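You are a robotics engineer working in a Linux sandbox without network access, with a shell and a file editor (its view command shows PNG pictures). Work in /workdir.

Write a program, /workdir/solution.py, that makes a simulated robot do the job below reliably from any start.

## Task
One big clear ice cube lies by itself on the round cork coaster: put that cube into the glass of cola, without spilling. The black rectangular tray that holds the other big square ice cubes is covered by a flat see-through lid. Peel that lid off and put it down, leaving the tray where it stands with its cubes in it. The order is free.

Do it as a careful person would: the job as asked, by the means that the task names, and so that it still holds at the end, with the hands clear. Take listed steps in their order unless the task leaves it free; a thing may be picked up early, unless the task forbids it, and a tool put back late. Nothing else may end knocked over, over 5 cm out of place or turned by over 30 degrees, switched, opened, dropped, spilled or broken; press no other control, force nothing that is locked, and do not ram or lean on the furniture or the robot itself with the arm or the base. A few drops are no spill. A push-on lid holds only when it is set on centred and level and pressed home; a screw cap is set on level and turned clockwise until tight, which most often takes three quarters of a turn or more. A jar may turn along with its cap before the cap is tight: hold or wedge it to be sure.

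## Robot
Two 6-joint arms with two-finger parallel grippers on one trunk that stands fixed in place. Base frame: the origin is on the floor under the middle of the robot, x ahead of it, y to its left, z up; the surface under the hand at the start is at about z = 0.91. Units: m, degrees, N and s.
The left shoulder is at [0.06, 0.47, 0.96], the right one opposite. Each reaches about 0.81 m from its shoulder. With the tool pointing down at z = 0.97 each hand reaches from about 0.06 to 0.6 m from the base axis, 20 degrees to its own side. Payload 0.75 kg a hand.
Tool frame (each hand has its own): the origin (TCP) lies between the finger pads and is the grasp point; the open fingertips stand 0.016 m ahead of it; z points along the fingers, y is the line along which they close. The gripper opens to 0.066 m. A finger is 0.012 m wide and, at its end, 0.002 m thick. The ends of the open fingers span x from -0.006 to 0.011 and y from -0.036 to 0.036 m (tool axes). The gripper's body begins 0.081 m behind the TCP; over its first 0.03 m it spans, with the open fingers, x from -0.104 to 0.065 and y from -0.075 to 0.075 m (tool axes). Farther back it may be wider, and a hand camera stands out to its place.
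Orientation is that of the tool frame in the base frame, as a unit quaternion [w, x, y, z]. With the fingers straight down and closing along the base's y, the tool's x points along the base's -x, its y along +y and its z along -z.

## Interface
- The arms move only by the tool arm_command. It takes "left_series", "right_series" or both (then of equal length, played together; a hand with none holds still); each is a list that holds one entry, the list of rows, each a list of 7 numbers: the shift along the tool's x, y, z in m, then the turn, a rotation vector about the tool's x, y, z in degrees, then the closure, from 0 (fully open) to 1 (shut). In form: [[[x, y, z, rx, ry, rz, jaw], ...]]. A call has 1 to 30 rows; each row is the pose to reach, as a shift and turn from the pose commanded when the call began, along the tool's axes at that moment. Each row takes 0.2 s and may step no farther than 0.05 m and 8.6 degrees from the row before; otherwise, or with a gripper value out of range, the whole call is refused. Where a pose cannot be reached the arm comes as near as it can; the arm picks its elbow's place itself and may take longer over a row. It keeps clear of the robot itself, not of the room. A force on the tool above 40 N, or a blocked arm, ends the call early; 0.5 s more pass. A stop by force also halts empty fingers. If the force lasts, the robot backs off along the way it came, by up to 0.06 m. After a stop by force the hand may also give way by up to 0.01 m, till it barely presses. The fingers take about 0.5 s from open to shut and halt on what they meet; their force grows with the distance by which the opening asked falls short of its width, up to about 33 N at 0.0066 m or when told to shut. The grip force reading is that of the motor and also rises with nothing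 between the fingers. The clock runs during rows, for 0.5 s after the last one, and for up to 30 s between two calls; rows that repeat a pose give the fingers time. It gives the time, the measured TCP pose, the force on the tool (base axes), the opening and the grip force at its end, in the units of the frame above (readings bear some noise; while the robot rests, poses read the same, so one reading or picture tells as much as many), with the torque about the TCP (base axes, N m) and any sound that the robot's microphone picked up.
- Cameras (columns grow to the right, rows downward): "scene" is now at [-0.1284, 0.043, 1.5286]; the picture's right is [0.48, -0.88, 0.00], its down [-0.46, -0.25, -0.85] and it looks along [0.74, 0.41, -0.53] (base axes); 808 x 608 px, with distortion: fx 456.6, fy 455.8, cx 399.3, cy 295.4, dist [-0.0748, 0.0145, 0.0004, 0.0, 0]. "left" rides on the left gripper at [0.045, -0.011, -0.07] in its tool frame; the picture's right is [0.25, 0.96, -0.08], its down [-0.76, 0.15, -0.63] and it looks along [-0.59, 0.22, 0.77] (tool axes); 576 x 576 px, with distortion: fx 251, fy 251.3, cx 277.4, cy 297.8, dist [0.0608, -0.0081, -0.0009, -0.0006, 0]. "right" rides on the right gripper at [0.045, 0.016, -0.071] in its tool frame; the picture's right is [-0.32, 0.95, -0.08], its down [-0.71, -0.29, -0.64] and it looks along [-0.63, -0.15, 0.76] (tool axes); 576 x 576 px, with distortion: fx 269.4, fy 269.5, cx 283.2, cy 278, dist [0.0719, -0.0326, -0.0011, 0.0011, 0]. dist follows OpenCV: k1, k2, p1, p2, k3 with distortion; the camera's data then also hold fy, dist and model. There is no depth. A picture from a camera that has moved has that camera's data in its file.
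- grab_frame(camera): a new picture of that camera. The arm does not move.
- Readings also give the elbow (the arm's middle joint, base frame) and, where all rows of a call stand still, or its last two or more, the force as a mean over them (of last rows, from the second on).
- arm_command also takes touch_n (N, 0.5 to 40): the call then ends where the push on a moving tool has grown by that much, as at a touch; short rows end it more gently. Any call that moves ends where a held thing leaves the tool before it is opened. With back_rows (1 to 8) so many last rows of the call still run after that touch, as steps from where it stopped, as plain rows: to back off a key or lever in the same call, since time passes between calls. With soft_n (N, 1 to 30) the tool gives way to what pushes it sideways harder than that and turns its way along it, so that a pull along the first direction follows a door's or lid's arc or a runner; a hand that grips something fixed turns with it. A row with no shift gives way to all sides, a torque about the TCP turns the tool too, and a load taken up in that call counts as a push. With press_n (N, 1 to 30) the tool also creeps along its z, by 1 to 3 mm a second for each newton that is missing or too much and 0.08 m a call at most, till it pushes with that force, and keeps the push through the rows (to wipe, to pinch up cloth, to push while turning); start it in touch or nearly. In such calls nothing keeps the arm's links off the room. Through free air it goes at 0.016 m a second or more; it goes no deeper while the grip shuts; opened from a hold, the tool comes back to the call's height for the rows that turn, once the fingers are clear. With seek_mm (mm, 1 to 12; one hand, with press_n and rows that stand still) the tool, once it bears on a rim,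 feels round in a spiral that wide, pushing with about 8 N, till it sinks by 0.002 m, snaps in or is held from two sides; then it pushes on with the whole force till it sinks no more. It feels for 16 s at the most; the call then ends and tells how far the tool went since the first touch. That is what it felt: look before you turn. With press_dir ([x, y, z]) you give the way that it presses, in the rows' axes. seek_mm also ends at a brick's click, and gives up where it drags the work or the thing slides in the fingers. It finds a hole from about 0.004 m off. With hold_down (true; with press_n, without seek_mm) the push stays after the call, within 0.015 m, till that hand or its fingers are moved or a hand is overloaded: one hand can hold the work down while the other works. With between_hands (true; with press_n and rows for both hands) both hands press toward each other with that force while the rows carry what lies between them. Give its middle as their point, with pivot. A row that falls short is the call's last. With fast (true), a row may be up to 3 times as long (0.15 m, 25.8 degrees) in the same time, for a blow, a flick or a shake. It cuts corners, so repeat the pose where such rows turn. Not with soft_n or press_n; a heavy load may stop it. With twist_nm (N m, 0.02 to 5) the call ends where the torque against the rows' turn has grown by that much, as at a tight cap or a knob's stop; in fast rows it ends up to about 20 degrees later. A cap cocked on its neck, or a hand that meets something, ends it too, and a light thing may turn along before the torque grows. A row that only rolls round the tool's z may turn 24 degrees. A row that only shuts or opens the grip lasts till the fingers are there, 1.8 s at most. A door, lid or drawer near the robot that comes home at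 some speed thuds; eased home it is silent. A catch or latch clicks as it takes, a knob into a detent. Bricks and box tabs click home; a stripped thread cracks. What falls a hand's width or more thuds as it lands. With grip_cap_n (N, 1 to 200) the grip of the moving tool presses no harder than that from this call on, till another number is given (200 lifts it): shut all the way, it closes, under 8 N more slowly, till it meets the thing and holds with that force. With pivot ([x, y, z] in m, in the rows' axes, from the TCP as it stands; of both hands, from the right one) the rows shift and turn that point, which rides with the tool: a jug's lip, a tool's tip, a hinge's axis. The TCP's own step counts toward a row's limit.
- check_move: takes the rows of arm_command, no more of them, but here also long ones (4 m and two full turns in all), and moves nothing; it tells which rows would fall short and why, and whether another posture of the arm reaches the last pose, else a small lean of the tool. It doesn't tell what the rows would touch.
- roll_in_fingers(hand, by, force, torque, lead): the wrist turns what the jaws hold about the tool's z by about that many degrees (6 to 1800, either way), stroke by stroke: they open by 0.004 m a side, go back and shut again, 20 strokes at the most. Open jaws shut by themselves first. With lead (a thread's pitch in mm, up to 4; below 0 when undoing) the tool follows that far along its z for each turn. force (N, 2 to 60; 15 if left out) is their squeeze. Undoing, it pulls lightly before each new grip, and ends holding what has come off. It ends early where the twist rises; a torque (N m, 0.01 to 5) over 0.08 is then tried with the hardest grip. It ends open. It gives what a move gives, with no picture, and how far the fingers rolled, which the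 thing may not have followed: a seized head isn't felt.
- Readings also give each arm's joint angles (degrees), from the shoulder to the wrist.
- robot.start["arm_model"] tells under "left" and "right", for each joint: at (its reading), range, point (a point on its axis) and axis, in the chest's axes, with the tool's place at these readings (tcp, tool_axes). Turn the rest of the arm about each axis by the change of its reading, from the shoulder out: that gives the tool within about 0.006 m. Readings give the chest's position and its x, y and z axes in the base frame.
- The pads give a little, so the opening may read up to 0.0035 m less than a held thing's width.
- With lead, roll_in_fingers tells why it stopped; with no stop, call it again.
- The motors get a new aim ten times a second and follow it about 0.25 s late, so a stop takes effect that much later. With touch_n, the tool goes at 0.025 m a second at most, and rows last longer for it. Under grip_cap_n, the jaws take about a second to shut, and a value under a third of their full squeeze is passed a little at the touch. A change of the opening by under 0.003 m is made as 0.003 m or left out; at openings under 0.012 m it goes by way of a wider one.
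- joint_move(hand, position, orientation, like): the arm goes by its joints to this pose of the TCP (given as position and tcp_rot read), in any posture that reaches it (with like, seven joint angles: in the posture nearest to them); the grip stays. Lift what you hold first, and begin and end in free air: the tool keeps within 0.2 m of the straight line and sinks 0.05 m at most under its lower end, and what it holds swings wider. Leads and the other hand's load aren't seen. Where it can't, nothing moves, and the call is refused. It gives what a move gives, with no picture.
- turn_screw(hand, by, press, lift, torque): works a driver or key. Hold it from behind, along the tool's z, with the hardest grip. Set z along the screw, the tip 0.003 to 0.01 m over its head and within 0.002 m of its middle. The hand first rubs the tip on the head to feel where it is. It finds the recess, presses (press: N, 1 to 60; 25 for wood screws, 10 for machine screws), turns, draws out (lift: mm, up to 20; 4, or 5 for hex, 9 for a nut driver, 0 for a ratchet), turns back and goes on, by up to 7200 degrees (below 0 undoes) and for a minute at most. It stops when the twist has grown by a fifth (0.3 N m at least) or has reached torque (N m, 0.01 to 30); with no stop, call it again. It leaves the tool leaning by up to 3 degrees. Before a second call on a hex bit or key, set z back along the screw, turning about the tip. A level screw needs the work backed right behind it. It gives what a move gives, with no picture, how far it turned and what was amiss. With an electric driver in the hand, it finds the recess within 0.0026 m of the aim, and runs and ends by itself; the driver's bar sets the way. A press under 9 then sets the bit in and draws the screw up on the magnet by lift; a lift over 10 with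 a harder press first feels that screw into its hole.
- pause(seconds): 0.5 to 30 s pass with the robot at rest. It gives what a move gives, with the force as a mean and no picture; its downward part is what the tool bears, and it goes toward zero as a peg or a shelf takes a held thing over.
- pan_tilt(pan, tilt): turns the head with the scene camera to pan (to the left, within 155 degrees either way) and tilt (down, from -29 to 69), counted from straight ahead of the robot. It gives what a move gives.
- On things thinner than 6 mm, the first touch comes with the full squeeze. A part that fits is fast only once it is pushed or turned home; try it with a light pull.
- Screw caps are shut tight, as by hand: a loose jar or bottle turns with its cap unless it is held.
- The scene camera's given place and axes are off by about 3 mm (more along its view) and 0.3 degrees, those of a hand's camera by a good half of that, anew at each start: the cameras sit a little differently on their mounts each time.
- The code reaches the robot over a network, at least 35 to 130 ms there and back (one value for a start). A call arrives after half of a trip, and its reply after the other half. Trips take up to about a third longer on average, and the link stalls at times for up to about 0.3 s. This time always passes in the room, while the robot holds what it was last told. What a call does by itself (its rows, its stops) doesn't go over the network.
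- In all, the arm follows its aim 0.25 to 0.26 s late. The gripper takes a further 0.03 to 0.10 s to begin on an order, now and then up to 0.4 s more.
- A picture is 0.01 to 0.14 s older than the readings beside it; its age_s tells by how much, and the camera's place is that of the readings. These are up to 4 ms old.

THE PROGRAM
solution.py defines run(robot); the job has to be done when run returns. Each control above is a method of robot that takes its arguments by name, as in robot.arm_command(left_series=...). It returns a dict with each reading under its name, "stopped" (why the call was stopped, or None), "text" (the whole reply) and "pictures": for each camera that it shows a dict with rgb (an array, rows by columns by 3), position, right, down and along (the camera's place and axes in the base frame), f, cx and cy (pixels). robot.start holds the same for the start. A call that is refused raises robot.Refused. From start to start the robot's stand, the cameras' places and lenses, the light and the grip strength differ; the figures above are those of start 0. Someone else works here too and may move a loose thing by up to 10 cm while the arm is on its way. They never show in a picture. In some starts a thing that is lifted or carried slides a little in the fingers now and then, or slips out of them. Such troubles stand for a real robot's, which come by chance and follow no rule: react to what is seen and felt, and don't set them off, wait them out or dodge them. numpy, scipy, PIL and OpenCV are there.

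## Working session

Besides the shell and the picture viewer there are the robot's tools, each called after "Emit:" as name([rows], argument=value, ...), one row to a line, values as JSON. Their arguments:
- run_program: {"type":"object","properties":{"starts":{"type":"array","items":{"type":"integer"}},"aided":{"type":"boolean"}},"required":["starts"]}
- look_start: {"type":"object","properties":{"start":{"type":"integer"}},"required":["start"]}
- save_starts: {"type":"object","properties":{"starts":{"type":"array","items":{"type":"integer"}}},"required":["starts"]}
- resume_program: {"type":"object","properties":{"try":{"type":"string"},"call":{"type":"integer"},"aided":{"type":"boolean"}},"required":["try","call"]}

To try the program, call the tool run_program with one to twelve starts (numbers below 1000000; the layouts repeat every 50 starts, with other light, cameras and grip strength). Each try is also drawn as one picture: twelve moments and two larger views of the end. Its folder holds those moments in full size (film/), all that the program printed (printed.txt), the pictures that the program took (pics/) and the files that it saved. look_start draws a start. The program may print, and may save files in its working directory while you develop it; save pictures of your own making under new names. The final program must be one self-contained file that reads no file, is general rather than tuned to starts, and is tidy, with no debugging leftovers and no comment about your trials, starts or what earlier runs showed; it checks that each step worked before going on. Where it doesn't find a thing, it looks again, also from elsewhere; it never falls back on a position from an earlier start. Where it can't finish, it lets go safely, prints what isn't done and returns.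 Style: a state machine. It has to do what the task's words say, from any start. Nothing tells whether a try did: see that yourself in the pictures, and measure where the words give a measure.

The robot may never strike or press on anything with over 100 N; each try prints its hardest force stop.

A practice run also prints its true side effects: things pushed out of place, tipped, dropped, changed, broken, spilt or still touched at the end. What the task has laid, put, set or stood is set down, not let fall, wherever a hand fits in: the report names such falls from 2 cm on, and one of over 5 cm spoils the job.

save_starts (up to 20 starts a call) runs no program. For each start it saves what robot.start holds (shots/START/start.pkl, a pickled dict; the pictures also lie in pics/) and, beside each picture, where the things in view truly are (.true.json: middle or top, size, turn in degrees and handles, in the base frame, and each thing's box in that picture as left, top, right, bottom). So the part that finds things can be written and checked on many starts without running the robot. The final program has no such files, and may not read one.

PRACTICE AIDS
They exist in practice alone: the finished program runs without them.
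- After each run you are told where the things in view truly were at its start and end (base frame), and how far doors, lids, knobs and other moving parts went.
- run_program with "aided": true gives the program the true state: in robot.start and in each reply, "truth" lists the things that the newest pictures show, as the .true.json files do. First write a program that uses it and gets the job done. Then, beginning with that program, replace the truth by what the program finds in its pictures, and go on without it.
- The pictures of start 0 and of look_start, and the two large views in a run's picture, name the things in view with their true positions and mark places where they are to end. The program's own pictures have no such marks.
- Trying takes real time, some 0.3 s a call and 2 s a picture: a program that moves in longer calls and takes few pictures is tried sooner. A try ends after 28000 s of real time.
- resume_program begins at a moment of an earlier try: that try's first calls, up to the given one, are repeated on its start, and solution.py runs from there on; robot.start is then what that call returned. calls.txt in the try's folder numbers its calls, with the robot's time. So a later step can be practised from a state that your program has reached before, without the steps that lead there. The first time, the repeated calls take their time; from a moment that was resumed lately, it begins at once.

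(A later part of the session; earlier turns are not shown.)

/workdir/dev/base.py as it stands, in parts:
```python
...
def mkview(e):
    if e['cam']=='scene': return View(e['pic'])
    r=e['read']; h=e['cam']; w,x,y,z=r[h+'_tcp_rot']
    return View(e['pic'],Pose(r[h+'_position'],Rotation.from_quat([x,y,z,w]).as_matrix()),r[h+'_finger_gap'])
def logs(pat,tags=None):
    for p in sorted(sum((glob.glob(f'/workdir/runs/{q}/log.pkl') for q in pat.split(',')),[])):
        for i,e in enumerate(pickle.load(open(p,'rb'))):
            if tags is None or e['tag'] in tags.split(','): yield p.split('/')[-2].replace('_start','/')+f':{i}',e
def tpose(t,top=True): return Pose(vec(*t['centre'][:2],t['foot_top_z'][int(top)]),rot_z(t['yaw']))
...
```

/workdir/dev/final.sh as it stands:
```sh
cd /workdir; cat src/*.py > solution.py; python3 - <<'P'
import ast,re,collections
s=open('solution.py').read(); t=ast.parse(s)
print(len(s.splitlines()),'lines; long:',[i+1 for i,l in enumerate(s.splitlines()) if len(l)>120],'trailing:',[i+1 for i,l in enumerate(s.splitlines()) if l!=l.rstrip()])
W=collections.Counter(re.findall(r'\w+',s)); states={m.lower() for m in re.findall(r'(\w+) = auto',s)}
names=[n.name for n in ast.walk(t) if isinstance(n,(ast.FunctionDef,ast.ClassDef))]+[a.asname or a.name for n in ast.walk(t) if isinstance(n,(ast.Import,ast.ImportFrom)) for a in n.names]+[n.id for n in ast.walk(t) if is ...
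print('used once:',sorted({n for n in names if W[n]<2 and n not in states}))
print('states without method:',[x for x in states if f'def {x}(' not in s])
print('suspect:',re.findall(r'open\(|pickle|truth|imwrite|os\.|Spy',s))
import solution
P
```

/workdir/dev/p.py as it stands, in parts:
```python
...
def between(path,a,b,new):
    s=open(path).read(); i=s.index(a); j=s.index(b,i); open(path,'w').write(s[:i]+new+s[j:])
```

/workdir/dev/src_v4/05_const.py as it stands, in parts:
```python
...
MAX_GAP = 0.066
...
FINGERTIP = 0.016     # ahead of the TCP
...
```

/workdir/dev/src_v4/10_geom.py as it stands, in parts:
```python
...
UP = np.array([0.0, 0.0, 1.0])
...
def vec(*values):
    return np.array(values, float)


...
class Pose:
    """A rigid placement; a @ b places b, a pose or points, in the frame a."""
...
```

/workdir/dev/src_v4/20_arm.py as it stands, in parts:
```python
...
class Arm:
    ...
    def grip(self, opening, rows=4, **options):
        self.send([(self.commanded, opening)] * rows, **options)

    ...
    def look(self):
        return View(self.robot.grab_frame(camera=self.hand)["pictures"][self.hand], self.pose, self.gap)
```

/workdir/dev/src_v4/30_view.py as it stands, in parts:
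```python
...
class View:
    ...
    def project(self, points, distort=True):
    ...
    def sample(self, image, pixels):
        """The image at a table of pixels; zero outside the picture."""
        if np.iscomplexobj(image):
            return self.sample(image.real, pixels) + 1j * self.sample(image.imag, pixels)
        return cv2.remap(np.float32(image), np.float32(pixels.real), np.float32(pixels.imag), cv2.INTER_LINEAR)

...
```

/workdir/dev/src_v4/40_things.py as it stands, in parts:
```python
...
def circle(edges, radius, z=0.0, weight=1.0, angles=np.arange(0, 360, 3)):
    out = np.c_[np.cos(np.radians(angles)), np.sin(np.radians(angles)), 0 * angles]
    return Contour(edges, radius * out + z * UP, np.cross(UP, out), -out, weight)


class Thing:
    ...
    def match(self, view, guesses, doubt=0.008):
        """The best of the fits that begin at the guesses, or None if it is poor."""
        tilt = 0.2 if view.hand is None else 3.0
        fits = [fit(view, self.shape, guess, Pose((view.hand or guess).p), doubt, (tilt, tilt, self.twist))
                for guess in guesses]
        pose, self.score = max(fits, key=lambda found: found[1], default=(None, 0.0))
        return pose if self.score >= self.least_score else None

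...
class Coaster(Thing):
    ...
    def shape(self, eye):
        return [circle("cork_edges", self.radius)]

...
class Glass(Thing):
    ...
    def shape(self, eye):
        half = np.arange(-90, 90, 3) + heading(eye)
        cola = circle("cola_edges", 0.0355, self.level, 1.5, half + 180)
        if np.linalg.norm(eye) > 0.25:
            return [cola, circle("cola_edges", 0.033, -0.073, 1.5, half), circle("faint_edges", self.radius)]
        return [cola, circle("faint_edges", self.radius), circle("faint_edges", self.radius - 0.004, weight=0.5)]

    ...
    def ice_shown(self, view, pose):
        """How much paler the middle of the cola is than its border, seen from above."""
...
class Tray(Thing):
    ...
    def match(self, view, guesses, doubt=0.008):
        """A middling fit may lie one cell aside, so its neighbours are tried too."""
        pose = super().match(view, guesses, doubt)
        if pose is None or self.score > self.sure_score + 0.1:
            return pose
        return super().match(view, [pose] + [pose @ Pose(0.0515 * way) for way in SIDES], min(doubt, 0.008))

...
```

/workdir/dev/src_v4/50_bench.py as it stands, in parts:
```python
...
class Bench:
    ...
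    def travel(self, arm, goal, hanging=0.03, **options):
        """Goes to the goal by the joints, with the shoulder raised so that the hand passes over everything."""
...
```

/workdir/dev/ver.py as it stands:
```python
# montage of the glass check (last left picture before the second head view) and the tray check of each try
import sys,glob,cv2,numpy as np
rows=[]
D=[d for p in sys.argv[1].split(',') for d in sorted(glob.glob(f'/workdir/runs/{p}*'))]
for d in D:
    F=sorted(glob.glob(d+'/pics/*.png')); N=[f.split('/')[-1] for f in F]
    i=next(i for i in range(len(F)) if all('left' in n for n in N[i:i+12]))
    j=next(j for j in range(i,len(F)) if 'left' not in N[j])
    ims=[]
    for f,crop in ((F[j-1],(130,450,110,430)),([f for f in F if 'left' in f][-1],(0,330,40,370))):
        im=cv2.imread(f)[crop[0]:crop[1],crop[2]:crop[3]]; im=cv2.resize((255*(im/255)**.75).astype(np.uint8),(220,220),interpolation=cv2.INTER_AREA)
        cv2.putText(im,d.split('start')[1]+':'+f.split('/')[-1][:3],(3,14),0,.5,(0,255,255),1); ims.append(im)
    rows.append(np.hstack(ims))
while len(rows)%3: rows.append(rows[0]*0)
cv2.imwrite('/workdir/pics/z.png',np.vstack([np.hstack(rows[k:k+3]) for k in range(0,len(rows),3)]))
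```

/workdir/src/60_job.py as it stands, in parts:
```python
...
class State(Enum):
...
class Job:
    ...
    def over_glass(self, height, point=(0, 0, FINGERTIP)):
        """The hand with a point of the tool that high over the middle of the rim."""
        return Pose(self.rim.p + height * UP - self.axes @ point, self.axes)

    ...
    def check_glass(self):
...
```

```bash
cd /workdir && python3 - <<'P'
exec(open('dev/p.py').read())
between('src/40_things.py','    def ice_shown(self, view, pose):','\n\nInspection = namedtuple','''    def shows_ice(self, view, guess):
        """Seen from above, a cube is lighter than the risen cola around it, whether it floats or lies under."""
        def light(radii):
            points = np.array([circle("", radius, self.level).points for radius in radii])
            return view.sample(view.light, view.project(pose @ points))

        self.level = self.iced_level
        pose = self.match(view, [guess]) or guess
        if np.percentile(light((0.004, 0.008, 0.012)), 35) - np.percentile(light((0.027, 0.03)), 20) > 0.35:
            return True
        self.level = Glass.level
        return False
''')
between('src/60_job.py','    def check_glass(self):','\n    # ------------------------------------------------------------ the lid','''    def check_glass(self):
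        post, self.axes = self.over_glass(0.04), None
        self.bench.travel(self.arm, post)
        self.arm.grip(MAX_GAP, rows=1)
        self.cube_done = self.bench.glass.shows_ice(self.arm.look(), self.rim)
        return State.CHOOSE
''')
P
sh dev/final.sh; diff -r src dev/src_v4; cat > dev/v3.py <<'P'
exec(open('dev/base.py').read())
import itertools
for n,e in itertools.chain(logs('04[7-9]*,073*','check_glass'),logs('085*')):
    if e['cam']!='left' or e['read']['left_finger_gap']<0.06: continue
    v=mkview(e); g=Glass()
    guess=Pose(v.hand@vec(0,0,FINGERTIP)-0.04*UP) if not n.startswith('085') else tpose(e['truth'][T_GLASS])
    print(n,g.shows_ice(v,guess),g.level,end=' | ')
P
python3 dev/v3.py
```

```text
1403 lines; long: [] trailing: []
used once: ['__matmul__']
states without method: ['end']
suspect: []
diff -r src/40_things.py dev/src_v4/40_things.py
122,126c122,126
<     def shows_ice(self, view, guess):
<         """Seen from above, a cube is lighter than the risen cola around it, whether it floats or lies under."""
<         def light(radii):
<             points = np.array([circle("", radius, self.level).points for radius in radii])
<             return view.sample(view.light, view.project(pose @ points))
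---
>     def ice_shown(self, view, pose):
>         """How much paler the middle of the cola is than its border, seen from above."""
>         def paleness(radii):
>             points = np.array([circle("", radius, self.iced_level).points for radius in radii])
>             return view.sample(view.light - view.warmth, view.project(pose @ points))
128,133c128
<         self.level = self.iced_level
<         pose = self.match(view, [guess]) or guess
<         if np.percentile(light((0.004, 0.008, 0.012)), 35) - np.percentile(light((0.027, 0.03)), 20) > 0.35:
<             return True
<         self.level = Glass.level
<         return False
---
>         return np.percentile(paleness((0.004, 0.008, 0.012)), 35) - np.percentile(paleness((0.027, 0.03)), 20)
diff -r src/60_job.py dev/src_v4/60_job.py
251c251
<         post, self.axes = self.over_glass(0.04), None
---
>         glass, post, self.axes = self.bench.glass, self.over_glass(0.04), None
254c254,256
<         self.cube_done = self.bench.glass.shows_ice(self.arm.look(), self.rim)
---
>         view = self.arm.look()
>         if glass.ice_shown(view, glass.match(view, [self.rim]) or self.rim) > 0.9:
>             self.cube_done, glass.level = True, glass.iced_level
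047/522:8 False -0.04 | 047/522:26 False -0.04 | 048/500:7 False -0.04 | 048/500:142 False -0.04 | 048/507:7 False -0.04 | 048/507:18 False -0.04 | 048/507:42 True -0.02 | 048/524:7 False -0.04 | 048/524:17 False -0.04 | 048/524:51 True -0.02 | 048/532:7 False -0.04 | 048/532:12 False -0.04 | 048/532:25 True -0.02 | 049/500:7 False -0.04 | 049/500:17 False -0.04 | 049/500:35 True -0.02 | 073/1100:21 True -0.02 | 073/1103:21 True -0.02 | 073/1104:21 True -0.02 | 073/1111:39 True -0.02 | 073/1112:21 True -0.02 | 073/1116:23 True -0.02 | 073/1120:27 True -0.02 | 073/1124:21 True -0.02 | 073/1125:21 True -0.02 | 073/1129:21 True -0.02 | 073/1132:21 True -0.02 | 073/1134:21 True -0.02 | 085/3131:0 True -0.02 | 085/3131:1 True -0.02 | 085/3131:2 True -0.02 | 085/3131:3 True -0.02 | 085/3131:4 True -0.02 | 085/3131:5 True -0.02 | 085/3131:6 True -0.02 | 
```

Emit:
run_program(starts=[4041,4042,4043,4044,4045,4046])

```text
start 4041: the program ran to its end; ended at 249 s after 137 calls; force stops 0; side effects: none; picture: runs/086_start4041/film.png
truly, at the start (base frame, m): big ice cube in the cola middle [0.417, -0.101, 0.93], turned -86.0 degrees; glass of cola middle [0.47, 0.308, 0.949], turned -76.0 degrees; big-cube ice tray middle [0.533, 0.093, 0.929], turned 2.0 degrees; lid of the big-cube ice tray middle [0.533, 0.093, 0.953], turned 2.0 degrees; lid of the spare ice tray middle [0.639, -0.424, 0.954], turned -84.0 degrees; spare ice tray middle [0.639, -0.424, 0.929], turned -84.0 degrees; coaster middle [0.417, -0.101, 0.906], turned -86.0 degrees
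truly, at the end (base frame, m): big ice cube in the cola middle [0.474, 0.307, 0.953], turned 4.0 degrees; glass of cola middle [0.47, 0.309, 0.949], turned -77.0 degrees; big-cube ice tray middle [0.531, 0.092, 0.929], turned 0.0 degrees; window handle middle [0.498, 0.711, 1.42], turned to 0.0 degrees (shut 0.0, open 90.0); lid of the spare ice tray middle [0.639, -0.424, 0.954], turned -84.0 degrees; spare ice tray middle [0.639, -0.424, 0.929], turned -84.0 degrees; lid of the big-cube ice tray middle [0.629, 0.422, 0.906], turned -28.0 degrees; left unit drawer middle [0.491, 0.414, 0.773], slid to 0.0 (shut 0.0, open 0.475)
truly, parts that move: window handle turns from 0 (shut) to 90 (open) degrees: 0 at the start, 0 to 0 on the way, 0 at the end; left unit drawer slides from 0 (shut) to 475 (open) mm: 0 at the start, 0 to 0 on the way, 0 at the end; top drawer unit drawer slides from 0 (shut) to 475 (open) mm: 0 at the start, 0 to 0 on the way, 0 at the end; second drawer unit drawer slides from 0 (shut) to 475 (open) mm: 0 at the start, 0 to 0 on the way, 0 at the end; ice bucket handle turns from 93 (shut) to -93 (open) degrees: 93 at the start, 93 to 93 on the way, 93 at the end; floor of the far left cell of the big-cube ice tra slides from 0 (shut) to 30 (open) mm: -0 at the start, -0 to -0 on the way, -0 at the end

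start 4042: the program ran to its end; ended at 229 s after 132 calls; force stops 0; side effects: none; picture: runs/086_start4042/film.png
truly, at the start (base frame, m): big ice cube in the cola middle [0.453, 0.155, 0.941], turned -96.0 degrees; glass of cola middle [0.497, 0.587, 0.961], turned -90.0 degrees; big-cube ice tray middle [0.552, 0.375, 0.94], turned 6.0 degrees; lid of the big-cube ice tray middle [0.552, 0.375, 0.965], turned 6.0 degrees; coaster middle [0.453, 0.155, 0.918], turned -96.0 degrees
truly, at the end (base frame, m): glass of cola middle [0.497, 0.587, 0.961], turned -90.0 degrees; big-cube ice tray middle [0.55, 0.376, 0.94], turned 7.0 degrees; floor of the far left cell of the big-cube ice tra middle [0.495, 0.396, 0.917], slid to -0.0 (shut 0.0, open 0.03); big ice cube middle [0.503, 0.345, 0.94], turned 7.0 degrees; big ice cube middle [0.548, 0.402, 0.94], turned 7.0 degrees; big ice cube middle [0.554, 0.351, 0.94], turned 7.0 degrees; big ice cube middle [0.599, 0.408, 0.94], turned 7.0 degrees; big ice cube middle [0.605, 0.357, 0.94], turned 7.0 degrees; lid of the big-cube ice tray middle [0.453, 0.766, 0.918], turned 37.0 degrees; coaster middle [0.452, 0.155, 0.918], turned -96.0 degrees
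truly, parts that move: top drawer unit drawer slides from 0 (shut) to 475 (open) mm: 0 at the start, 0 to 0 on the way, 0 at the end; second drawer unit drawer slides from 0 (shut) to 475 (open) mm: 0 at the start, 0 to 0 on the way, 0 at the end; left unit drawer slides from 0 (shut) to 475 (open) mm: 0 at the start, 0 to 0 on the way, 0 at the end; right unit drawer slides from 0 (shut) to 475 (open) mm: 0 at the start, 0 to 0 on the way, 0 at the end; window handle turns from 0 (shut) to 90 (open) degrees: 0 at the start, 0 to 0 on the way, 0 at the end; ice bucket handle turns from 93 (shut) to -93 (open) degrees: 93 at the start, 93 to 93 on the way, 93 at the end; floor of the far left cell of the big-cube ice tra slides from 0 (shut) to 30 (open) mm: -0 at the start, -0 to -0 on the way, -0 at the end

start 4043: the program ran to its end; ended at 233 s after 130 calls; force stops 0; side effects: none; picture: runs/086_start4043/film.png
truly, at the start (base frame, m): big ice cube in the cola middle [0.411, -0.135, 0.934], turned -81.0 degrees; glass of cola middle [0.488, 0.292, 0.953], turned -71.0 degrees; big-cube ice tray middle [0.519, 0.083, 0.933], turned 2.0 degrees; lid of the big-cube ice tray middle [0.519, 0.083, 0.957], turned 2.0 degrees; lid of the spare ice tray middle [0.627, -0.434, 0.958], turned -84.0 degrees; spare ice tray middle [0.627, -0.434, 0.933], turned -84.0 degrees; coaster middle [0.411, -0.135, 0.91], turned -81.0 degrees
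truly, at the end (base frame, m): big ice cube in the cola middle [0.488, 0.299, 0.957], turned -143.0 degrees; glass of cola middle [0.488, 0.292, 0.953], turned -71.0 degrees; big-cube ice tray middle [0.522, 0.094, 0.933], turned 3.0 degrees; lid of the big-cube ice tray middle [0.507, 0.464, 0.91], turned -3.0 degrees; lid of the spare ice tray middle [0.627, -0.434, 0.958], turned -84.0 degrees; window handle middle [0.482, 0.701, 1.424], turned to 0.0 degrees (shut 0.0, open 90.0); spare ice tray middle [0.627, -0.434, 0.933], turned -84.0 degrees; coaster middle [0.411, -0.135, 0.91], turned -81.0 degrees; left unit drawer middle [0.476, 0.404, 0.777], slid to 0.0 (shut 0.0, open 0.475)
truly, parts that move: window handle turns from 0 (shut) to 90 (open) degrees: 0 at the start, 0 to 0 on the way, 0 at the end; left unit drawer slides from 0 (shut) to 475 (open) mm: 0 at the start, 0 to 0 on the way, 0 at the end; top drawer unit drawer slides from 0 (shut) to 475 (open) mm: 0 at the start, 0 to 0 on the way, 0 at the end; second drawer unit drawer slides from 0 (shut) to 475 (open) mm: 0 at the start, 0 to 0 on the way, 0 at the end; floor of the far left cell of the big-cube ice tra slides from 0 (shut) to 30 (open) mm: -0 at the start, -0 to -0 on the way, -0 at the end

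start 4044: the program ran to its end; ended at 239 s after 132 calls; force stops 0; side effects: none; picture: runs/086_start4044/film.png
truly, at the start (base frame, m): big ice cube in the cola middle [0.417, -0.134, 0.941], turned -86.0 degrees; glass of cola middle [0.462, 0.283, 0.96], turned -98.0 degrees; big-cube ice tray middle [0.524, 0.069, 0.94], turned 1.0 degrees; lid of the big-cube ice tray middle [0.524, 0.069, 0.964], turned 1.0 degrees; lid of the spare ice tray middle [0.624, -0.45, 0.965], turned -85.0 degrees; spare ice tray middle [0.624, -0.45, 0.94], turned -85.0 degrees; coaster middle [0.417, -0.134, 0.917], turned -86.0 degrees
truly, at the end (base frame, m): big ice cube in the cola middle [0.461, 0.288, 0.964], turned -142.0 degrees; glass of cola middle [0.462, 0.283, 0.96], turned -98.0 degrees; big-cube ice tray middle [0.514, 0.074, 0.94], turned 3.0 degrees; lid of the big-cube ice tray middle [0.527, 0.442, 0.917], turned -5.0 degrees; lid of the spare ice tray middle [0.624, -0.45, 0.965], turned -85.0 degrees; spare ice tray middle [0.624, -0.45, 0.94], turned -85.0 degrees; coaster middle [0.417, -0.134, 0.917], turned -86.0 degrees; left unit drawer middle [0.485, 0.39, 0.784], slid to 0.0 (shut 0.0, open 0.475)
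truly, parts that move: left unit drawer slides from 0 (shut) to 475 (open) mm: 0 at the start, 0 to 0 on the way, 0 at the end; top drawer unit drawer slides from 0 (shut) to 475 (open) mm: 0 at the start, 0 to 0 on the way, 0 at the end; second drawer unit drawer slides from 0 (shut) to 475 (open) mm: 0 at the start, 0 to 0 on the way, 0 at the end; floor of the far left cell of the big-cube ice tra slides from 0 (shut) to 30 (open) mm: -0 at the start, -0 to -0 on the way, -0 at the end; window handle turns from 0 (shut) to 90 (open) degrees: 0 at the start, 0 to 0 on the way, 0 at the end

start 4045: the program ran to its end; ended at 292 s after 151 calls; force stops 0; side effects: none; picture: runs/086_start4045/film.png
truly, at the start (base frame, m): big ice cube in the cola middle [0.43, -0.068, 0.936], turned -76.0 degrees; glass of cola middle [0.456, 0.334, 0.956], turned -102.0 degrees; big-cube ice tray middle [0.527, 0.131, 0.935], turned 4.0 degrees; lid of the big-cube ice tray middle [0.527, 0.131, 0.96], turned 4.0 degrees; lid of the spare ice tray middle [0.654, -0.382, 0.96], turned -82.0 degrees; spare ice tray middle [0.654, -0.382, 0.935], turned -82.0 degrees; coaster middle [0.43, -0.068, 0.913], turned -76.0 degrees
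truly, at the end (base frame, m): big ice cube in the cola middle [0.454, 0.336, 0.954], turned -20.0 degrees; glass of cola middle [0.456, 0.334, 0.956], turned -102.0 degrees; big-cube ice tray middle [0.521, 0.133, 0.935], turned 5.0 degrees; lid of the big-cube ice tray middle [0.506, 0.512, 0.913], turned 4.0 degrees; window handle middle [0.466, 0.746, 1.427], turned to 0.0 degrees (shut 0.0, open 90.0); left unit drawer middle [0.471, 0.449, 0.78], slid to 0.0 (shut 0.0, open 0.475); lid of the spare ice tray middle [0.654, -0.382, 0.96], turned -82.0 degrees; spare ice tray middle [0.654, -0.382, 0.935], turned -82.0 degrees; floor of the far left cell of the big-cube ice tra middle [0.467, 0.154, 0.912], slid to -0.0 (shut 0.0, open 0.03)
truly, parts that move: window handle turns from 0 (shut) to 90 (open) degrees: 0 at the start, 0 to 0 on the way, 0 at the end; left unit drawer slides from 0 (shut) to 475 (open) mm: 0 at the start, 0 to 0 on the way, 0 at the end; top drawer unit drawer slides from 0 (shut) to 475 (open) mm: 0 at the start, 0 to 0 on the way, 0 at the end; second drawer unit drawer slides from 0 (shut) to 475 (open) mm: 0 at the start, 0 to 0 on the way, 0 at the end; wall cupboard light button slides from 0 (shut) to 2 (open) mm: -0 at the start, -0 to -0 on the way, -0 at the end; floor of the far left cell of the big-cube ice tra slides from 0 (shut) to 30 (open) mm: -0 at the start, -0 to -0 on the way, -0 at the end

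start 4046: the program ran to its end; ended at 269 s after 143 calls; force stops 0; side effects: none; picture: runs/086_start4046/film.png
truly, at the start (base frame, m): big ice cube in the cola middle [0.396, -0.117, 0.931], turned -99.0 degrees; glass of cola middle [0.504, 0.276, 0.951], turned -108.0 degrees; big-cube ice tray middle [0.519, 0.073, 0.931], turned -3.0 degrees; lid of the big-cube ice tray middle [0.519, 0.073, 0.955], turned -3.0 degrees; lid of the spare ice tray middle [0.579, -0.451, 0.955], turned -89.0 degrees; spare ice tray middle [0.579, -0.451, 0.931], turned -89.0 degrees; coaster middle [0.396, -0.117, 0.908], turned -99.0 degrees
truly, at the end (base frame, m): big ice cube in the cola middle [0.502, 0.27, 0.955], turned -113.0 degrees; glass of cola middle [0.504, 0.276, 0.951], turned -108.0 degrees; big-cube ice tray middle [0.51, 0.079, 0.931], turned -1.0 degrees; lid of the spare ice tray middle [0.579, -0.451, 0.955], turned -89.0 degrees; lid of the big-cube ice tray middle [0.54, 0.449, 0.908], turned -4.0 degrees; spare ice tray middle [0.579, -0.451, 0.931], turned -89.0 degrees; window handle middle [0.538, 0.692, 1.422], turned to 0.0 degrees (shut 0.0, open 90.0); coaster middle [0.396, -0.117, 0.908], turned -99.0 degrees
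truly, parts that move: window handle turns from 0 (shut) to 90 (open) degrees: 0 at the start, 0 to 0 on the way, 0 at the end; top drawer unit drawer slides from 0 (shut) to 475 (open) mm: 0 at the start, 0 to 0 on the way, 0 at the end; second drawer unit drawer slides from 0 (shut) to 475 (open) mm: 0 at the start, 0 to 0 on the way, 0 at the end; left unit drawer slides from 0 (shut) to 475 (open) mm: 0 at the start, 0 to 0 on the way, 0 at the end; floor of the far left cell of the big-cube ice tra slides from 0 (shut) to 30 (open) mm: -0 at the start, -0 to -0 on the way, -0 at the end
```

```bash
cd /workdir && cp solution.py dev/final_v5.py && cp -r src dev/src_v5 && for d in runs/086*; do echo "$d: $(cat $d/printed.txt | tr '\n' '|')"; done; python3 dev/ver.py 086
```

```text
runs/086_start4041: 
runs/086_start4042: 
runs/086_start4043: 
runs/086_start4044: 
runs/086_start4045: 
runs/086_start4046: 
```

View /workdir/pics/z.png

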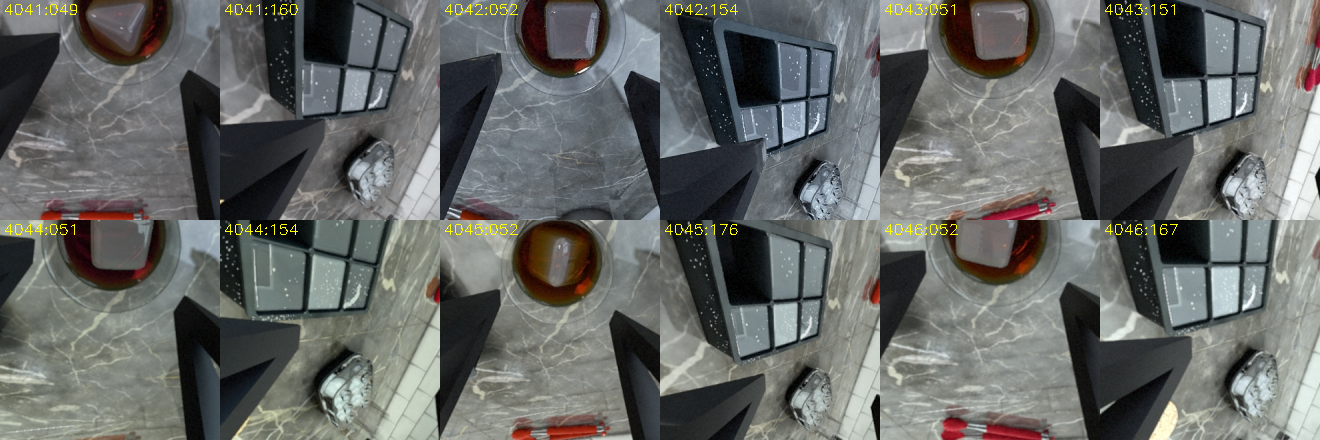

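Emit:
run_program(starts=[4102,4109,4116,4122,4127,4131])

```text
start 4102: the program ran to its end; ended at 244 s after 136 calls; force stops 0; side effects: none; picture: runs/087_start4102/film.png
truly, at the start (base frame, m): big ice cube in the cola middle [0.468, -0.108, 0.932], turned -96.0 degrees; glass of cola middle [0.51, 0.31, 0.952], turned -91.0 degrees; big-cube ice tray middle [0.573, 0.093, 0.931], turned 0.0 degrees; lid of the big-cube ice tray middle [0.573, 0.093, 0.956], turned 0.0 degrees; lid of the spare ice tray middle [0.664, -0.427, 0.956], turned -86.0 degrees; spare ice tray middle [0.664, -0.427, 0.931], turned -86.0 degrees
truly, at the end (base frame, m): glass of cola middle [0.51, 0.311, 0.952], turned -91.0 degrees; big-cube ice tray middle [0.571, 0.089, 0.931], turned -1.0 degrees; lid of the spare ice tray middle [0.664, -0.427, 0.956], turned -86.0 degrees; spare ice tray middle [0.664, -0.427, 0.931], turned -86.0 degrees
truly, parts that move: top drawer unit drawer slides from 0 (shut) to 475 (open) mm: 0 at the start, 0 to 0 on the way, 0 at the end; second drawer unit drawer slides from 0 (shut) to 475 (open) mm: 0 at the start, 0 to 0 on the way, 0 at the end; left unit drawer slides from 0 (shut) to 475 (open) mm: 0 at the start, 0 to 0 on the way, 0 at the end; window handle turns from 0 (shut) to 90 (open) degrees: 0 at the start, 0 to 0 on the way, 0 at the end; ice bucket handle turns from 93 (shut) to -93 (open) degrees: 93 at the start, 93 to 93 on the way, 93 at the end; floor of the far left cell of the big-cube ice tra slides from 0 (shut) to 30 (open) mm: -0 at the start, -0 to -0 on the way, -0 at the end

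start 4109: the program ran to its end; ended at 270 s after 144 calls; force stops 0; side effects: none; picture: runs/087_start4109/film.png
truly, at the start (base frame, m): big ice cube in the cola middle [0.399, -0.02, 0.933], turned -76.0 degrees; glass of cola middle [0.471, 0.366, 0.953], turned -79.0 degrees; big-cube ice tray middle [0.504, 0.173, 0.932], turned 2.0 degrees; lid of the big-cube ice tray middle [0.504, 0.173, 0.957], turned 2.0 degrees; lid of the spare ice tray middle [0.61, -0.344, 0.957], turned -84.0 degrees; coaster middle [0.399, -0.02, 0.91], turned -76.0 degrees; spare ice tray middle [0.61, -0.344, 0.932], turned -84.0 degrees; kitchen scale tare button middle [0.576, -0.71, 0.926], slid to -0.0 (shut 0.0, open 0.002); right unit drawer middle [0.495, -0.57, 0.776], slid to 0.0 (shut 0.0, open 0.475)
truly, at the end (base frame, m): big ice cube in the cola middle [0.477, 0.37, 0.957], turned 1.0 degrees; glass of cola middle [0.471, 0.366, 0.953], turned -79.0 degrees; big-cube ice tray middle [0.496, 0.172, 0.932], turned 2.0 degrees; lid of the big-cube ice tray middle [0.454, 0.541, 0.91], turned 10.0 degrees; floor of the far left cell of the big-cube ice tra middle [0.444, 0.196, 0.908], slid to -0.0 (shut 0.0, open 0.03); lid of the spare ice tray middle [0.61, -0.344, 0.957], turned -84.0 degrees; big ice cube middle [0.495, 0.198, 0.932], turned 1.0 degrees; spare ice tray middle [0.61, -0.344, 0.932], turned -84.0 degrees; left unit drawer middle [0.461, 0.494, 0.776], slid to 0.0 (shut 0.0, open 0.475); big ice cube middle [0.445, 0.146, 0.932], turned 2.0 degrees; big ice cube middle [0.547, 0.199, 0.932], turned 2.0 degrees; kitchen scale tare button middle [0.576, -0.71, 0.926], slid to -0.0 (shut 0.0, open 0.002); big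 ice cube middle [0.497, 0.147, 0.932], turned 2.0 degrees
truly, parts that move: kitchen scale tare button slides from 0 (shut) to 2 (open) mm: -0 at the start, -0 to -0 on the way, -0 at the end; right unit drawer slides from 0 (shut) to 475 (open) mm: 0 at the start, 0 to 0 on the way, 0 at the end; left unit drawer slides from 0 (shut) to 475 (open) mm: 0 at the start, 0 to 0 on the way, 0 at the end; top drawer unit drawer slides from 0 (shut) to 475 (open) mm: 0 at the start, 0 to 0 on the way, 0 at the end; second drawer unit drawer slides from 0 (shut) to 475 (open) mm: 0 at the start, 0 to 0 on the way, 0 at the end; wall cupboard light button slides from 0 (shut) to 2 (open) mm: -0 at the start, -0 to -0 on the way, -0 at the end; floor of the far left cell of the big-cube ice tra slides from 0 (shut) to 30 (open) mm: -0 at the start, -0 to -0 on the way, -0 at the end

start 4116: the program ran to its end; ended at 272 s after 148 calls; force stops 0; side effects: none; picture: runs/087_start4116/film.png
truly, at the start (base frame, m): big ice cube in the cola middle [0.509, 0.412, 0.943], turned -33.0 degrees; glass of cola middle [0.281, 0.795, 0.963], turned -49.0 degrees; big-cube ice tray middle [0.467, 0.649, 0.942], turned 38.0 degrees; coaster middle [0.509, 0.412, 0.919], turned -33.0 degrees
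truly, at the end (base frame, m): big ice cube in the cola middle [0.274, 0.799, 0.967], turned 41.0 degrees; glass of cola middle [0.281, 0.795, 0.963], turned -49.0 degrees; big-cube ice tray middle [0.46, 0.649, 0.942], turned 40.0 degrees; big ice cube middle [0.436, 0.595, 0.942], turned 40.0 degrees; floor of the far left cell of the big-cube ice tra middle [0.404, 0.635, 0.918], slid to -0.0 (shut 0.0, open 0.03); big ice cube middle [0.475, 0.628, 0.942], turned 40.0 degrees; big ice cube middle [0.443, 0.667, 0.942], turned 40.0 degrees; coaster middle [0.509, 0.412, 0.919], turned -33.0 degrees; big ice cube middle [0.516, 0.661, 0.942], turned 40.0 degrees; big ice cube middle [0.484, 0.701, 0.942], turned 41.0 degrees
truly, parts that move: top drawer unit drawer slides from 0 (shut) to 475 (open) mm: 0 at the start, 0 to 0 on the way, 0 at the end; second drawer unit drawer slides from 0 (shut) to 475 (open) mm: 0 at the start, 0 to 0 on the way, 0 at the end; left unit drawer slides from 0 (shut) to 475 (open) mm: 0 at the start, 0 to 0 on the way, 0 at the end; ice bucket handle turns from 93 (shut) to -93 (open) degrees: 93 at the start, 93 to 93 on the way, 93 at the end; window handle turns from 0 (shut) to 90 (open) degrees: 0 at the start, 0 to 0 on the way, 0 at the end; floor of the far left cell of the big-cube ice tra slides from 0 (shut) to 30 (open) mm: -0 at the start, -0 to -0 on the way, -0 at the end

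start 4122: the program ran to its end; ended at 213 s after 125 calls; force stops 0; side effects: none; picture: runs/087_start4122/film.png
truly, at the start (base frame, m): big ice cube in the cola middle [0.434, -0.146, 0.935], turned -105.0 degrees; glass of cola middle [0.527, 0.277, 0.955], turned -105.0 degrees; big-cube ice tray middle [0.549, 0.058, 0.934], turned -1.0 degrees; lid of the big-cube ice tray middle [0.549, 0.058, 0.959], turned -1.0 degrees; lid of the spare ice tray middle [0.634, -0.462, 0.959], turned -87.0 degrees; spare ice tray middle [0.634, -0.462, 0.934], turned -87.0 degrees; coaster middle [0.434, -0.146, 0.912], turned -105.0 degrees
truly, at the end (base frame, m): glass of cola middle [0.527, 0.277, 0.955], turned -105.0 degrees; big-cube ice tray middle [0.542, 0.06, 0.934], turned -2.0 degrees; lid of the big-cube ice tray middle [0.598, 0.447, 0.912], turned -2.0 degrees; lid of the spare ice tray middle [0.634, -0.462, 0.959], turned -87.0 degrees; spare ice tray middle [0.634, -0.462, 0.934], turned -87.0 degrees; window handle middle [0.538, 0.677, 1.425], turned to 0.0 degrees (shut 0.0, open 90.0); coaster middle [0.434, -0.146, 0.912], turned -105.0 degrees
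truly, parts that move: window handle turns from 0 (shut) to 90 (open) degrees: 0 at the start, 0 to 0 on the way, 0 at the end; top drawer unit drawer slides from 0 (shut) to 475 (open) mm: 0 at the start, 0 to 0 on the way, 0 at the end; second drawer unit drawer slides from 0 (shut) to 475 (open) mm: 0 at the start, 0 to 0 on the way, 0 at the end; left unit drawer slides from 0 (shut) to 475 (open) mm: 0 at the start, 0 to 0 on the way, 0 at the end; floor of the far left cell of the big-cube ice tra slides from 0 (shut) to 30 (open) mm: -0 at the start, -0 to -0 on the way, -0 at the end

start 4127: the program ran to its end; ended at 257 s after 138 calls; force stops 0; side effects: none; picture: runs/087_start4127/film.png
truly, at the start (base frame, m): big ice cube in the cola middle [0.517, -0.067, 0.931], turned -97.0 degrees; glass of cola middle [0.529, 0.354, 0.951], turned -70.0 degrees; big-cube ice tray middle [0.617, 0.142, 0.93], turned 7.0 degrees; lid of the big-cube ice tray middle [0.617, 0.142, 0.955], turned 7.0 degrees; coaster middle [0.517, -0.067, 0.907], turned -97.0 degrees
truly, at the end (base frame, m): big ice cube in the cola middle [0.524, 0.351, 0.955], turned -98.0 degrees; glass of cola middle [0.529, 0.354, 0.951], turned -70.0 degrees; big-cube ice tray middle [0.617, 0.136, 0.93], turned 6.0 degrees
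truly, parts that move: top drawer unit drawer slides from 0 (shut) to 475 (open) mm: 0 at the start, 0 to 0 on the way, 0 at the end; second drawer unit drawer slides from 0 (shut) to 475 (open) mm: 0 at the start, 0 to 0 on the way, 0 at the end; left unit drawer slides from 0 (shut) to 475 (open) mm: 0 at the start, 0 to 0 on the way, 0 at the end; ice bucket handle turns from 93 (shut) to -93 (open) degrees: 93 at the start, 93 to 93 on the way, 93 at the end; floor of the far left cell of the big-cube ice tra slides from 0 (shut) to 30 (open) mm: -0 at the start, -0 to -0 on the way, -0 at the end; window handle turns from 0 (shut) to 90 (open) degrees: 0 at the start, 0 to 0 on the way, 0 at the end

start 4131: the program ran to its end; ended at 256 s after 142 calls; force stops 0; side effects: none; picture: runs/087_start4131/film.png
truly, at the start (base frame, m): big ice cube in the cola middle [0.422, -0.115, 0.93], turned -95.0 degrees; glass of cola middle [0.542, 0.33, 0.949], turned -80.0 degrees; big-cube ice tray middle [0.56, 0.082, 0.929], turned -6.0 degrees; lid of the big-cube ice tray middle [0.56, 0.082, 0.954], turned -6.0 degrees; lid of the spare ice tray middle [0.593, -0.444, 0.954], turned -92.0 degrees; spare ice tray middle [0.593, -0.444, 0.929], turned -92.0 degrees; coaster middle [0.422, -0.115, 0.906], turned -95.0 degrees; right unit drawer middle [0.447, -0.652, 0.773], slid to 0.0 (shut 0.0, open 0.475)
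truly, at the end (base frame, m): glass of cola middle [0.54, 0.328, 0.949], turned -79.0 degrees; big-cube ice tray middle [0.552, 0.085, 0.929], turned -6.0 degrees; lid of the spare ice tray middle [0.593, -0.444, 0.954], turned -92.0 degrees; spare ice tray middle [0.593, -0.444, 0.929], turned -92.0 degrees; lid of the big-cube ice tray middle [0.587, 0.504, 0.906], turned 2.0 degrees
truly, parts that move: right unit drawer slides from 0 (shut) to 475 (open) mm: 0 at the start, 0 to 0 on the way, 0 at the end; top drawer unit drawer slides from 0 (shut) to 475 (open) mm: 0 at the start, 0 to 0 on the way, 0 at the end; second drawer unit drawer slides from 0 (shut) to 475 (open) mm: 0 at the start, 0 to 0 on the way, 0 at the end; left unit drawer slides from 0 (shut) to 475 (open) mm: 0 at the start, 0 to 0 on the way, 0 at the end; floor of the far left cell of the big-cube ice tra slides from 0 (shut) to 30 (open) mm: -0 at the start, -0 to -0 on the way, -0 at the end
```

```bash
cd /workdir && for d in runs/087*; do echo "$d: $(cat $d/printed.txt | tr '\n' '|')"; done; sed -i 's/(130,450,110,430)/(50,370,110,430)/' dev/ver.py; python3 dev/ver.py 087; ls runs/087_start4127/film; ls runs/087_start4127/pics | tail -22 | tr '\n' ' '; tail -14 runs/087_start4127/calls.txt | cut -c1-120
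```

```text
runs/087_start4102: 
runs/087_start4109: 
runs/087_start4116: 
runs/087_start4122: 
runs/087_start4127: 
runs/087_start4131: 
00_0s.png
01_17s.png
02_39s.png
03_62s.png
04_74s.png
05_93s.png
06_105s.png
07_123s.png
08_151s.png
09_188s.png
10_218s.png
11_257s.png
129_right.json 129_right.png 131_right.json 131_right.png 134_right.json 134_right.png 136_right.json 136_right.png 138_right.json 138_right.png 140_right.json 140_right.png 143_right.json 143_right.png 145_right.json 145_right.png 147_right.json 147_right.png 148_scene.json 148_scene.png 161_left.json 161_left.png 125 217.6 s arm_command
126 218.4 s arm_command
127 225.1 s arm_command
128 226.5 s arm_command
129 228.5 s arm_command
130 232.5 s arm_command
131 233.5 s arm_command
132 240.2 s arm_command
133 243.0 s arm_command
134 243.1 s grab_frame
135 249.1 s arm_command
136 250.7 s arm_command
137 254.9 s arm_command
138 257.1 s arm_command
```

View /workdir/pics/z.png

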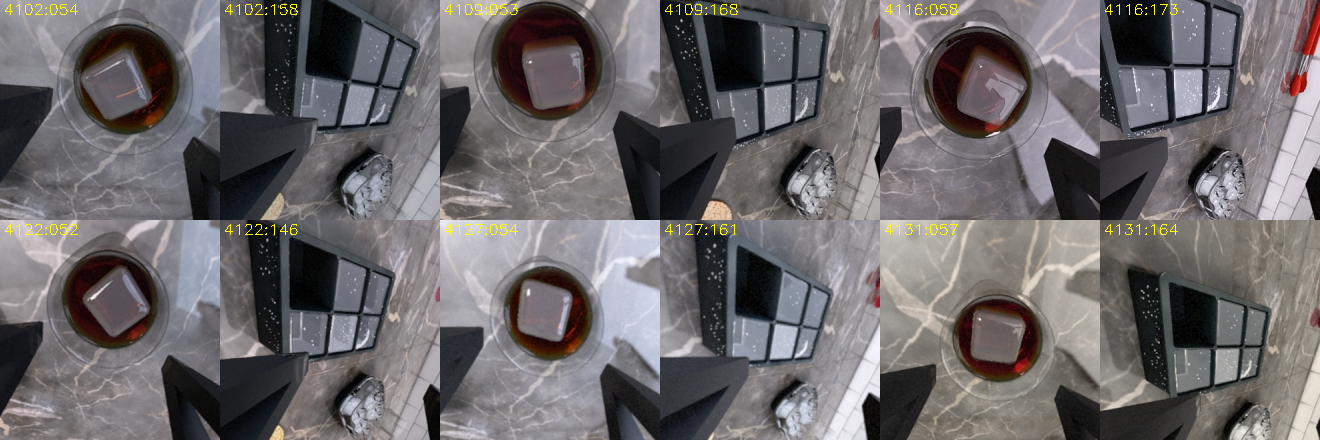

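View /workdir/runs/087_start4127/film.png

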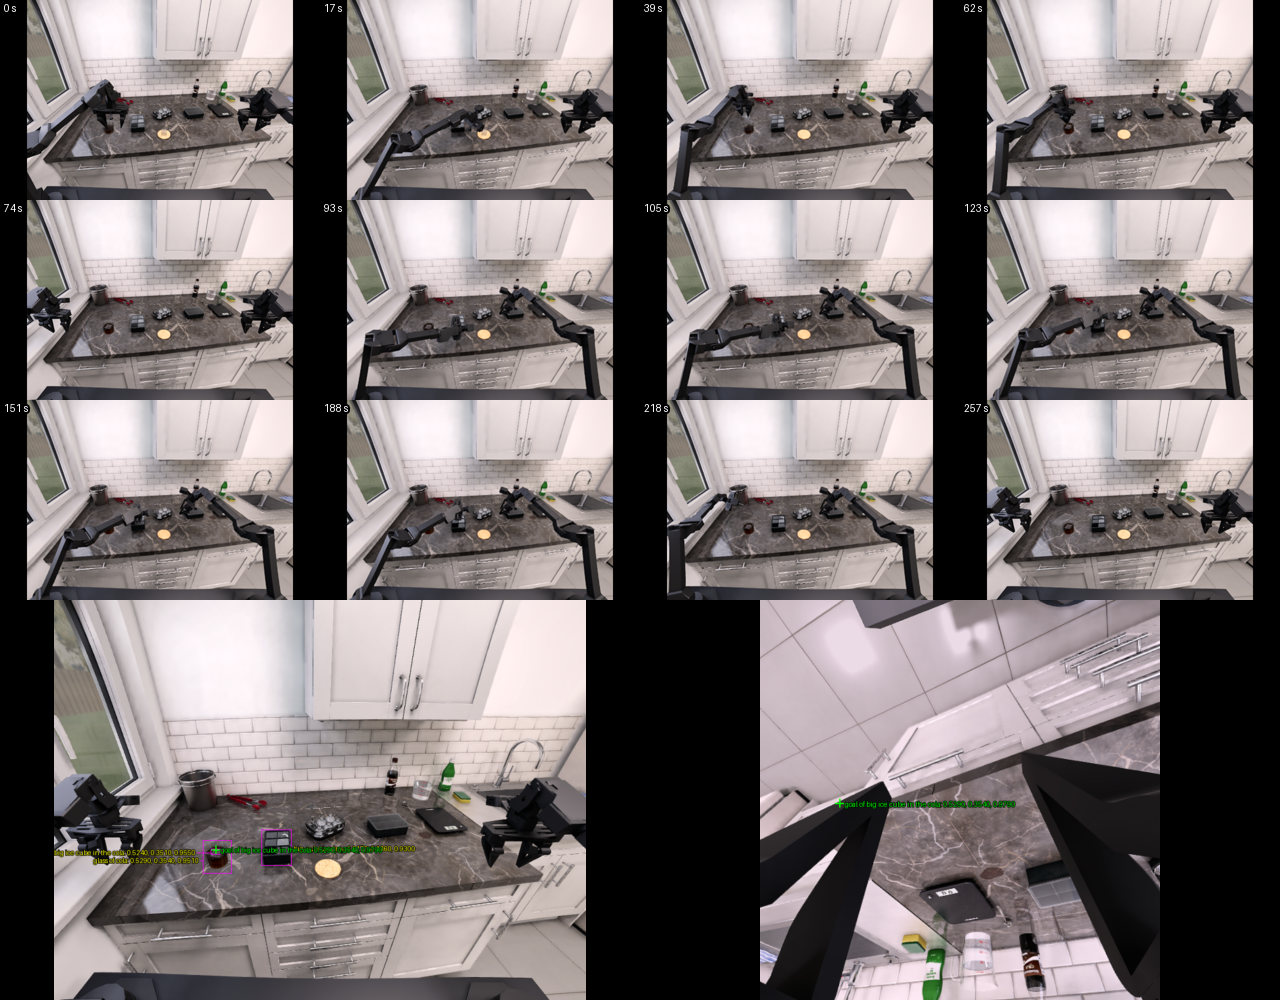

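```bash
cd /workdir && python3 - <<'P'
import glob,cv2,numpy as np
rows=[]
for s in (4102,4116,4127):
    F=sorted(glob.glob(f'runs/087_start{s}/film/*.png')); print([f.split('/')[-1] for f in F]); I=[cv2.imread(f) for f in F]; print(I[0].shape)
    b=I[-1]; h,w=b.shape[:2]; box=(slice(int(.42*h),int(.85*h)),slice(0,int(.5*w)))
    a=min(I[:8],key=lambda i:np.abs(i[box].astype(float)-b[box]).mean())
    d=np.clip(128+4*cv2.GaussianBlur(b.astype(np.float32)-a,(0,0),1),0,255).astype(np.uint8)
    rows.append(np.hstack([cv2.resize(x[box],(500,322),interpolation=cv2.INTER_CUBIC) for x in (a,b,d)]))
cv2.imwrite('pics/z.png',np.vstack(rows))
P
```

```text
['00_0s.png', '01_17s.png', '02_39s.png', '03_50s.png', '04_70s.png', '05_91s.png', '06_110s.png', '07_144s.png', '08_170s.png', '09_191s.png', '10_215s.png', '11_244s.png']
(400, 640, 3)
['00_0s.png', '01_13s.png', '02_27s.png', '03_50s.png', '04_70s.png', '05_77s.png', '06_97s.png', '07_124s.png', '08_150s.png', '09_207s.png', '10_242s.png', '11_272s.png']
(400, 640, 3)
['00_0s.png', '01_17s.png', '02_39s.png', '03_62s.png', '04_74s.png', '05_93s.png', '06_105s.png', '07_123s.png', '08_151s.png', '09_188s.png', '10_218s.png', '11_257s.png']
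(400, 640, 3)
```

View /workdir/pics/z.png

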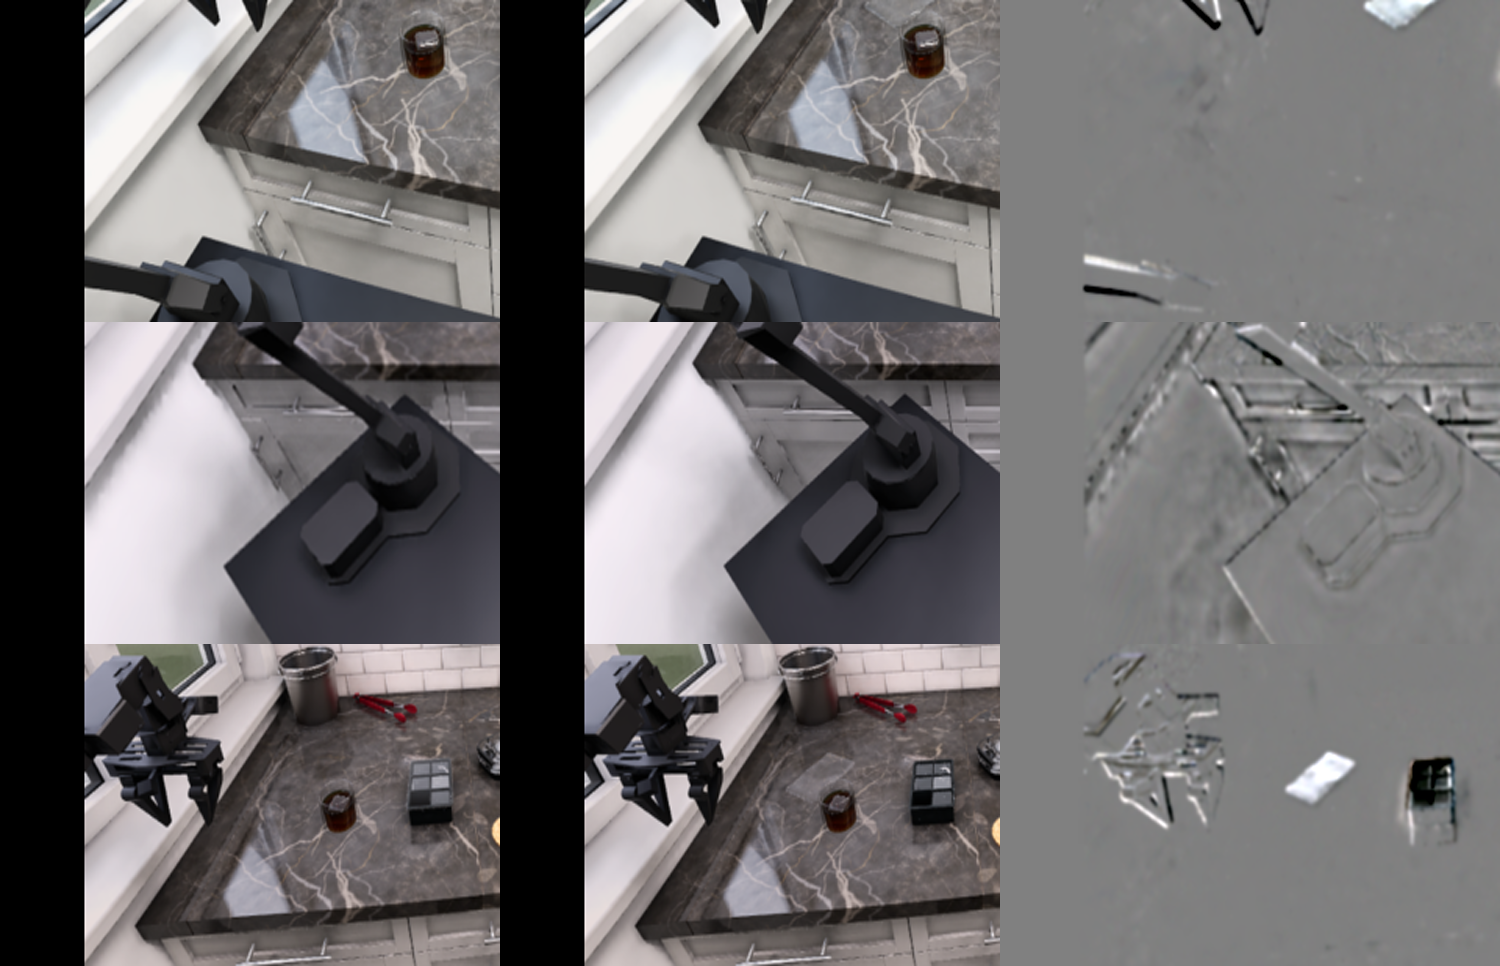

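```bash
cd /workdir && python3 - <<'P'
import glob,cv2,numpy as np
rows=[]
for s,k in ((4102,4),(4116,5)):
    F=sorted(glob.glob(f'runs/087_start{s}/film/*.png')); I=[cv2.imread(f) for f in F]
    b=I[-1]; box=(slice(60,230),slice(140,400))
    a=min(I[:8],key=lambda i:np.abs(i[box].astype(float)-b[box]).mean())
    d=np.clip(128+4*cv2.GaussianBlur(b.astype(np.float32)-a,(0,0),1),0,255).astype(np.uint8)
    rows.append(np.hstack([cv2.resize(x[box],(500,327),interpolation=cv2.INTER_CUBIC) for x in (a,b,d)]))
cv2.imwrite('pics/z.png',np.vstack(rows))
P
cmp solution.py dev/final_v5.py && echo "solution.py is the tried final build"; grep -n "#" solution.py | grep -v -- "-----" | cut -c1-150
```

```text
solution.py is the tried final build
15:COUNTER_GUESS = 0.91  # until the cameras have measured it
16:SAFE_HEIGHT = 0.115   # over the counter
18:NARROW = 0.012        # the gap with which the fingertips press on the cube
19:FINGERTIP = 0.016     # ahead of the TCP
21:CUBE_AHEAD = 0.019    # the middle of the held cube, ahead of the TCP
22:SHEET = 0.0036        # the widest gap on the flat of the lid
23:LIP = 0.006           # and on its lip
25:# One finger from its inner face outward, and the rest of the hand, in the tool's frame.
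573:    level, iced_level = -0.040, -0.020  # of the cola, from the rim
951:# Ways of the lower fingertip: mm along the tray and above its top, and the hand's lean in degrees.
958:# The same about the place on the counter where the lid is to lie.
1012:        self.stray = None                # the cube, once it is looked for off the coaster
1013:        self.seen = self.votes = None    # the latest sight of the coaster or the stray cube
1014:        self.cube = None                 # the cube's pose by that sight
1015:        self.grasp = self.held = None    # the hand where it took the cube, and the cube in the hand
1016:        self.rim = self.axes = None      # the latest sight of the glass, and the hand's axes over it
1017:        self.top = self.watch = None     # the latest sight of the tray
1018:        self.covered = None              # the inspection of the tray before the lid is touched
1019:        self.bare = 0                    # cells of the tray that the lid no longer covers
1020:        self.peeled = 0                  # steps of the peel that are done
1274:        sooner = 0.005 * (self.lid_tries % 3)  # each new attempt sets in at another spot
```

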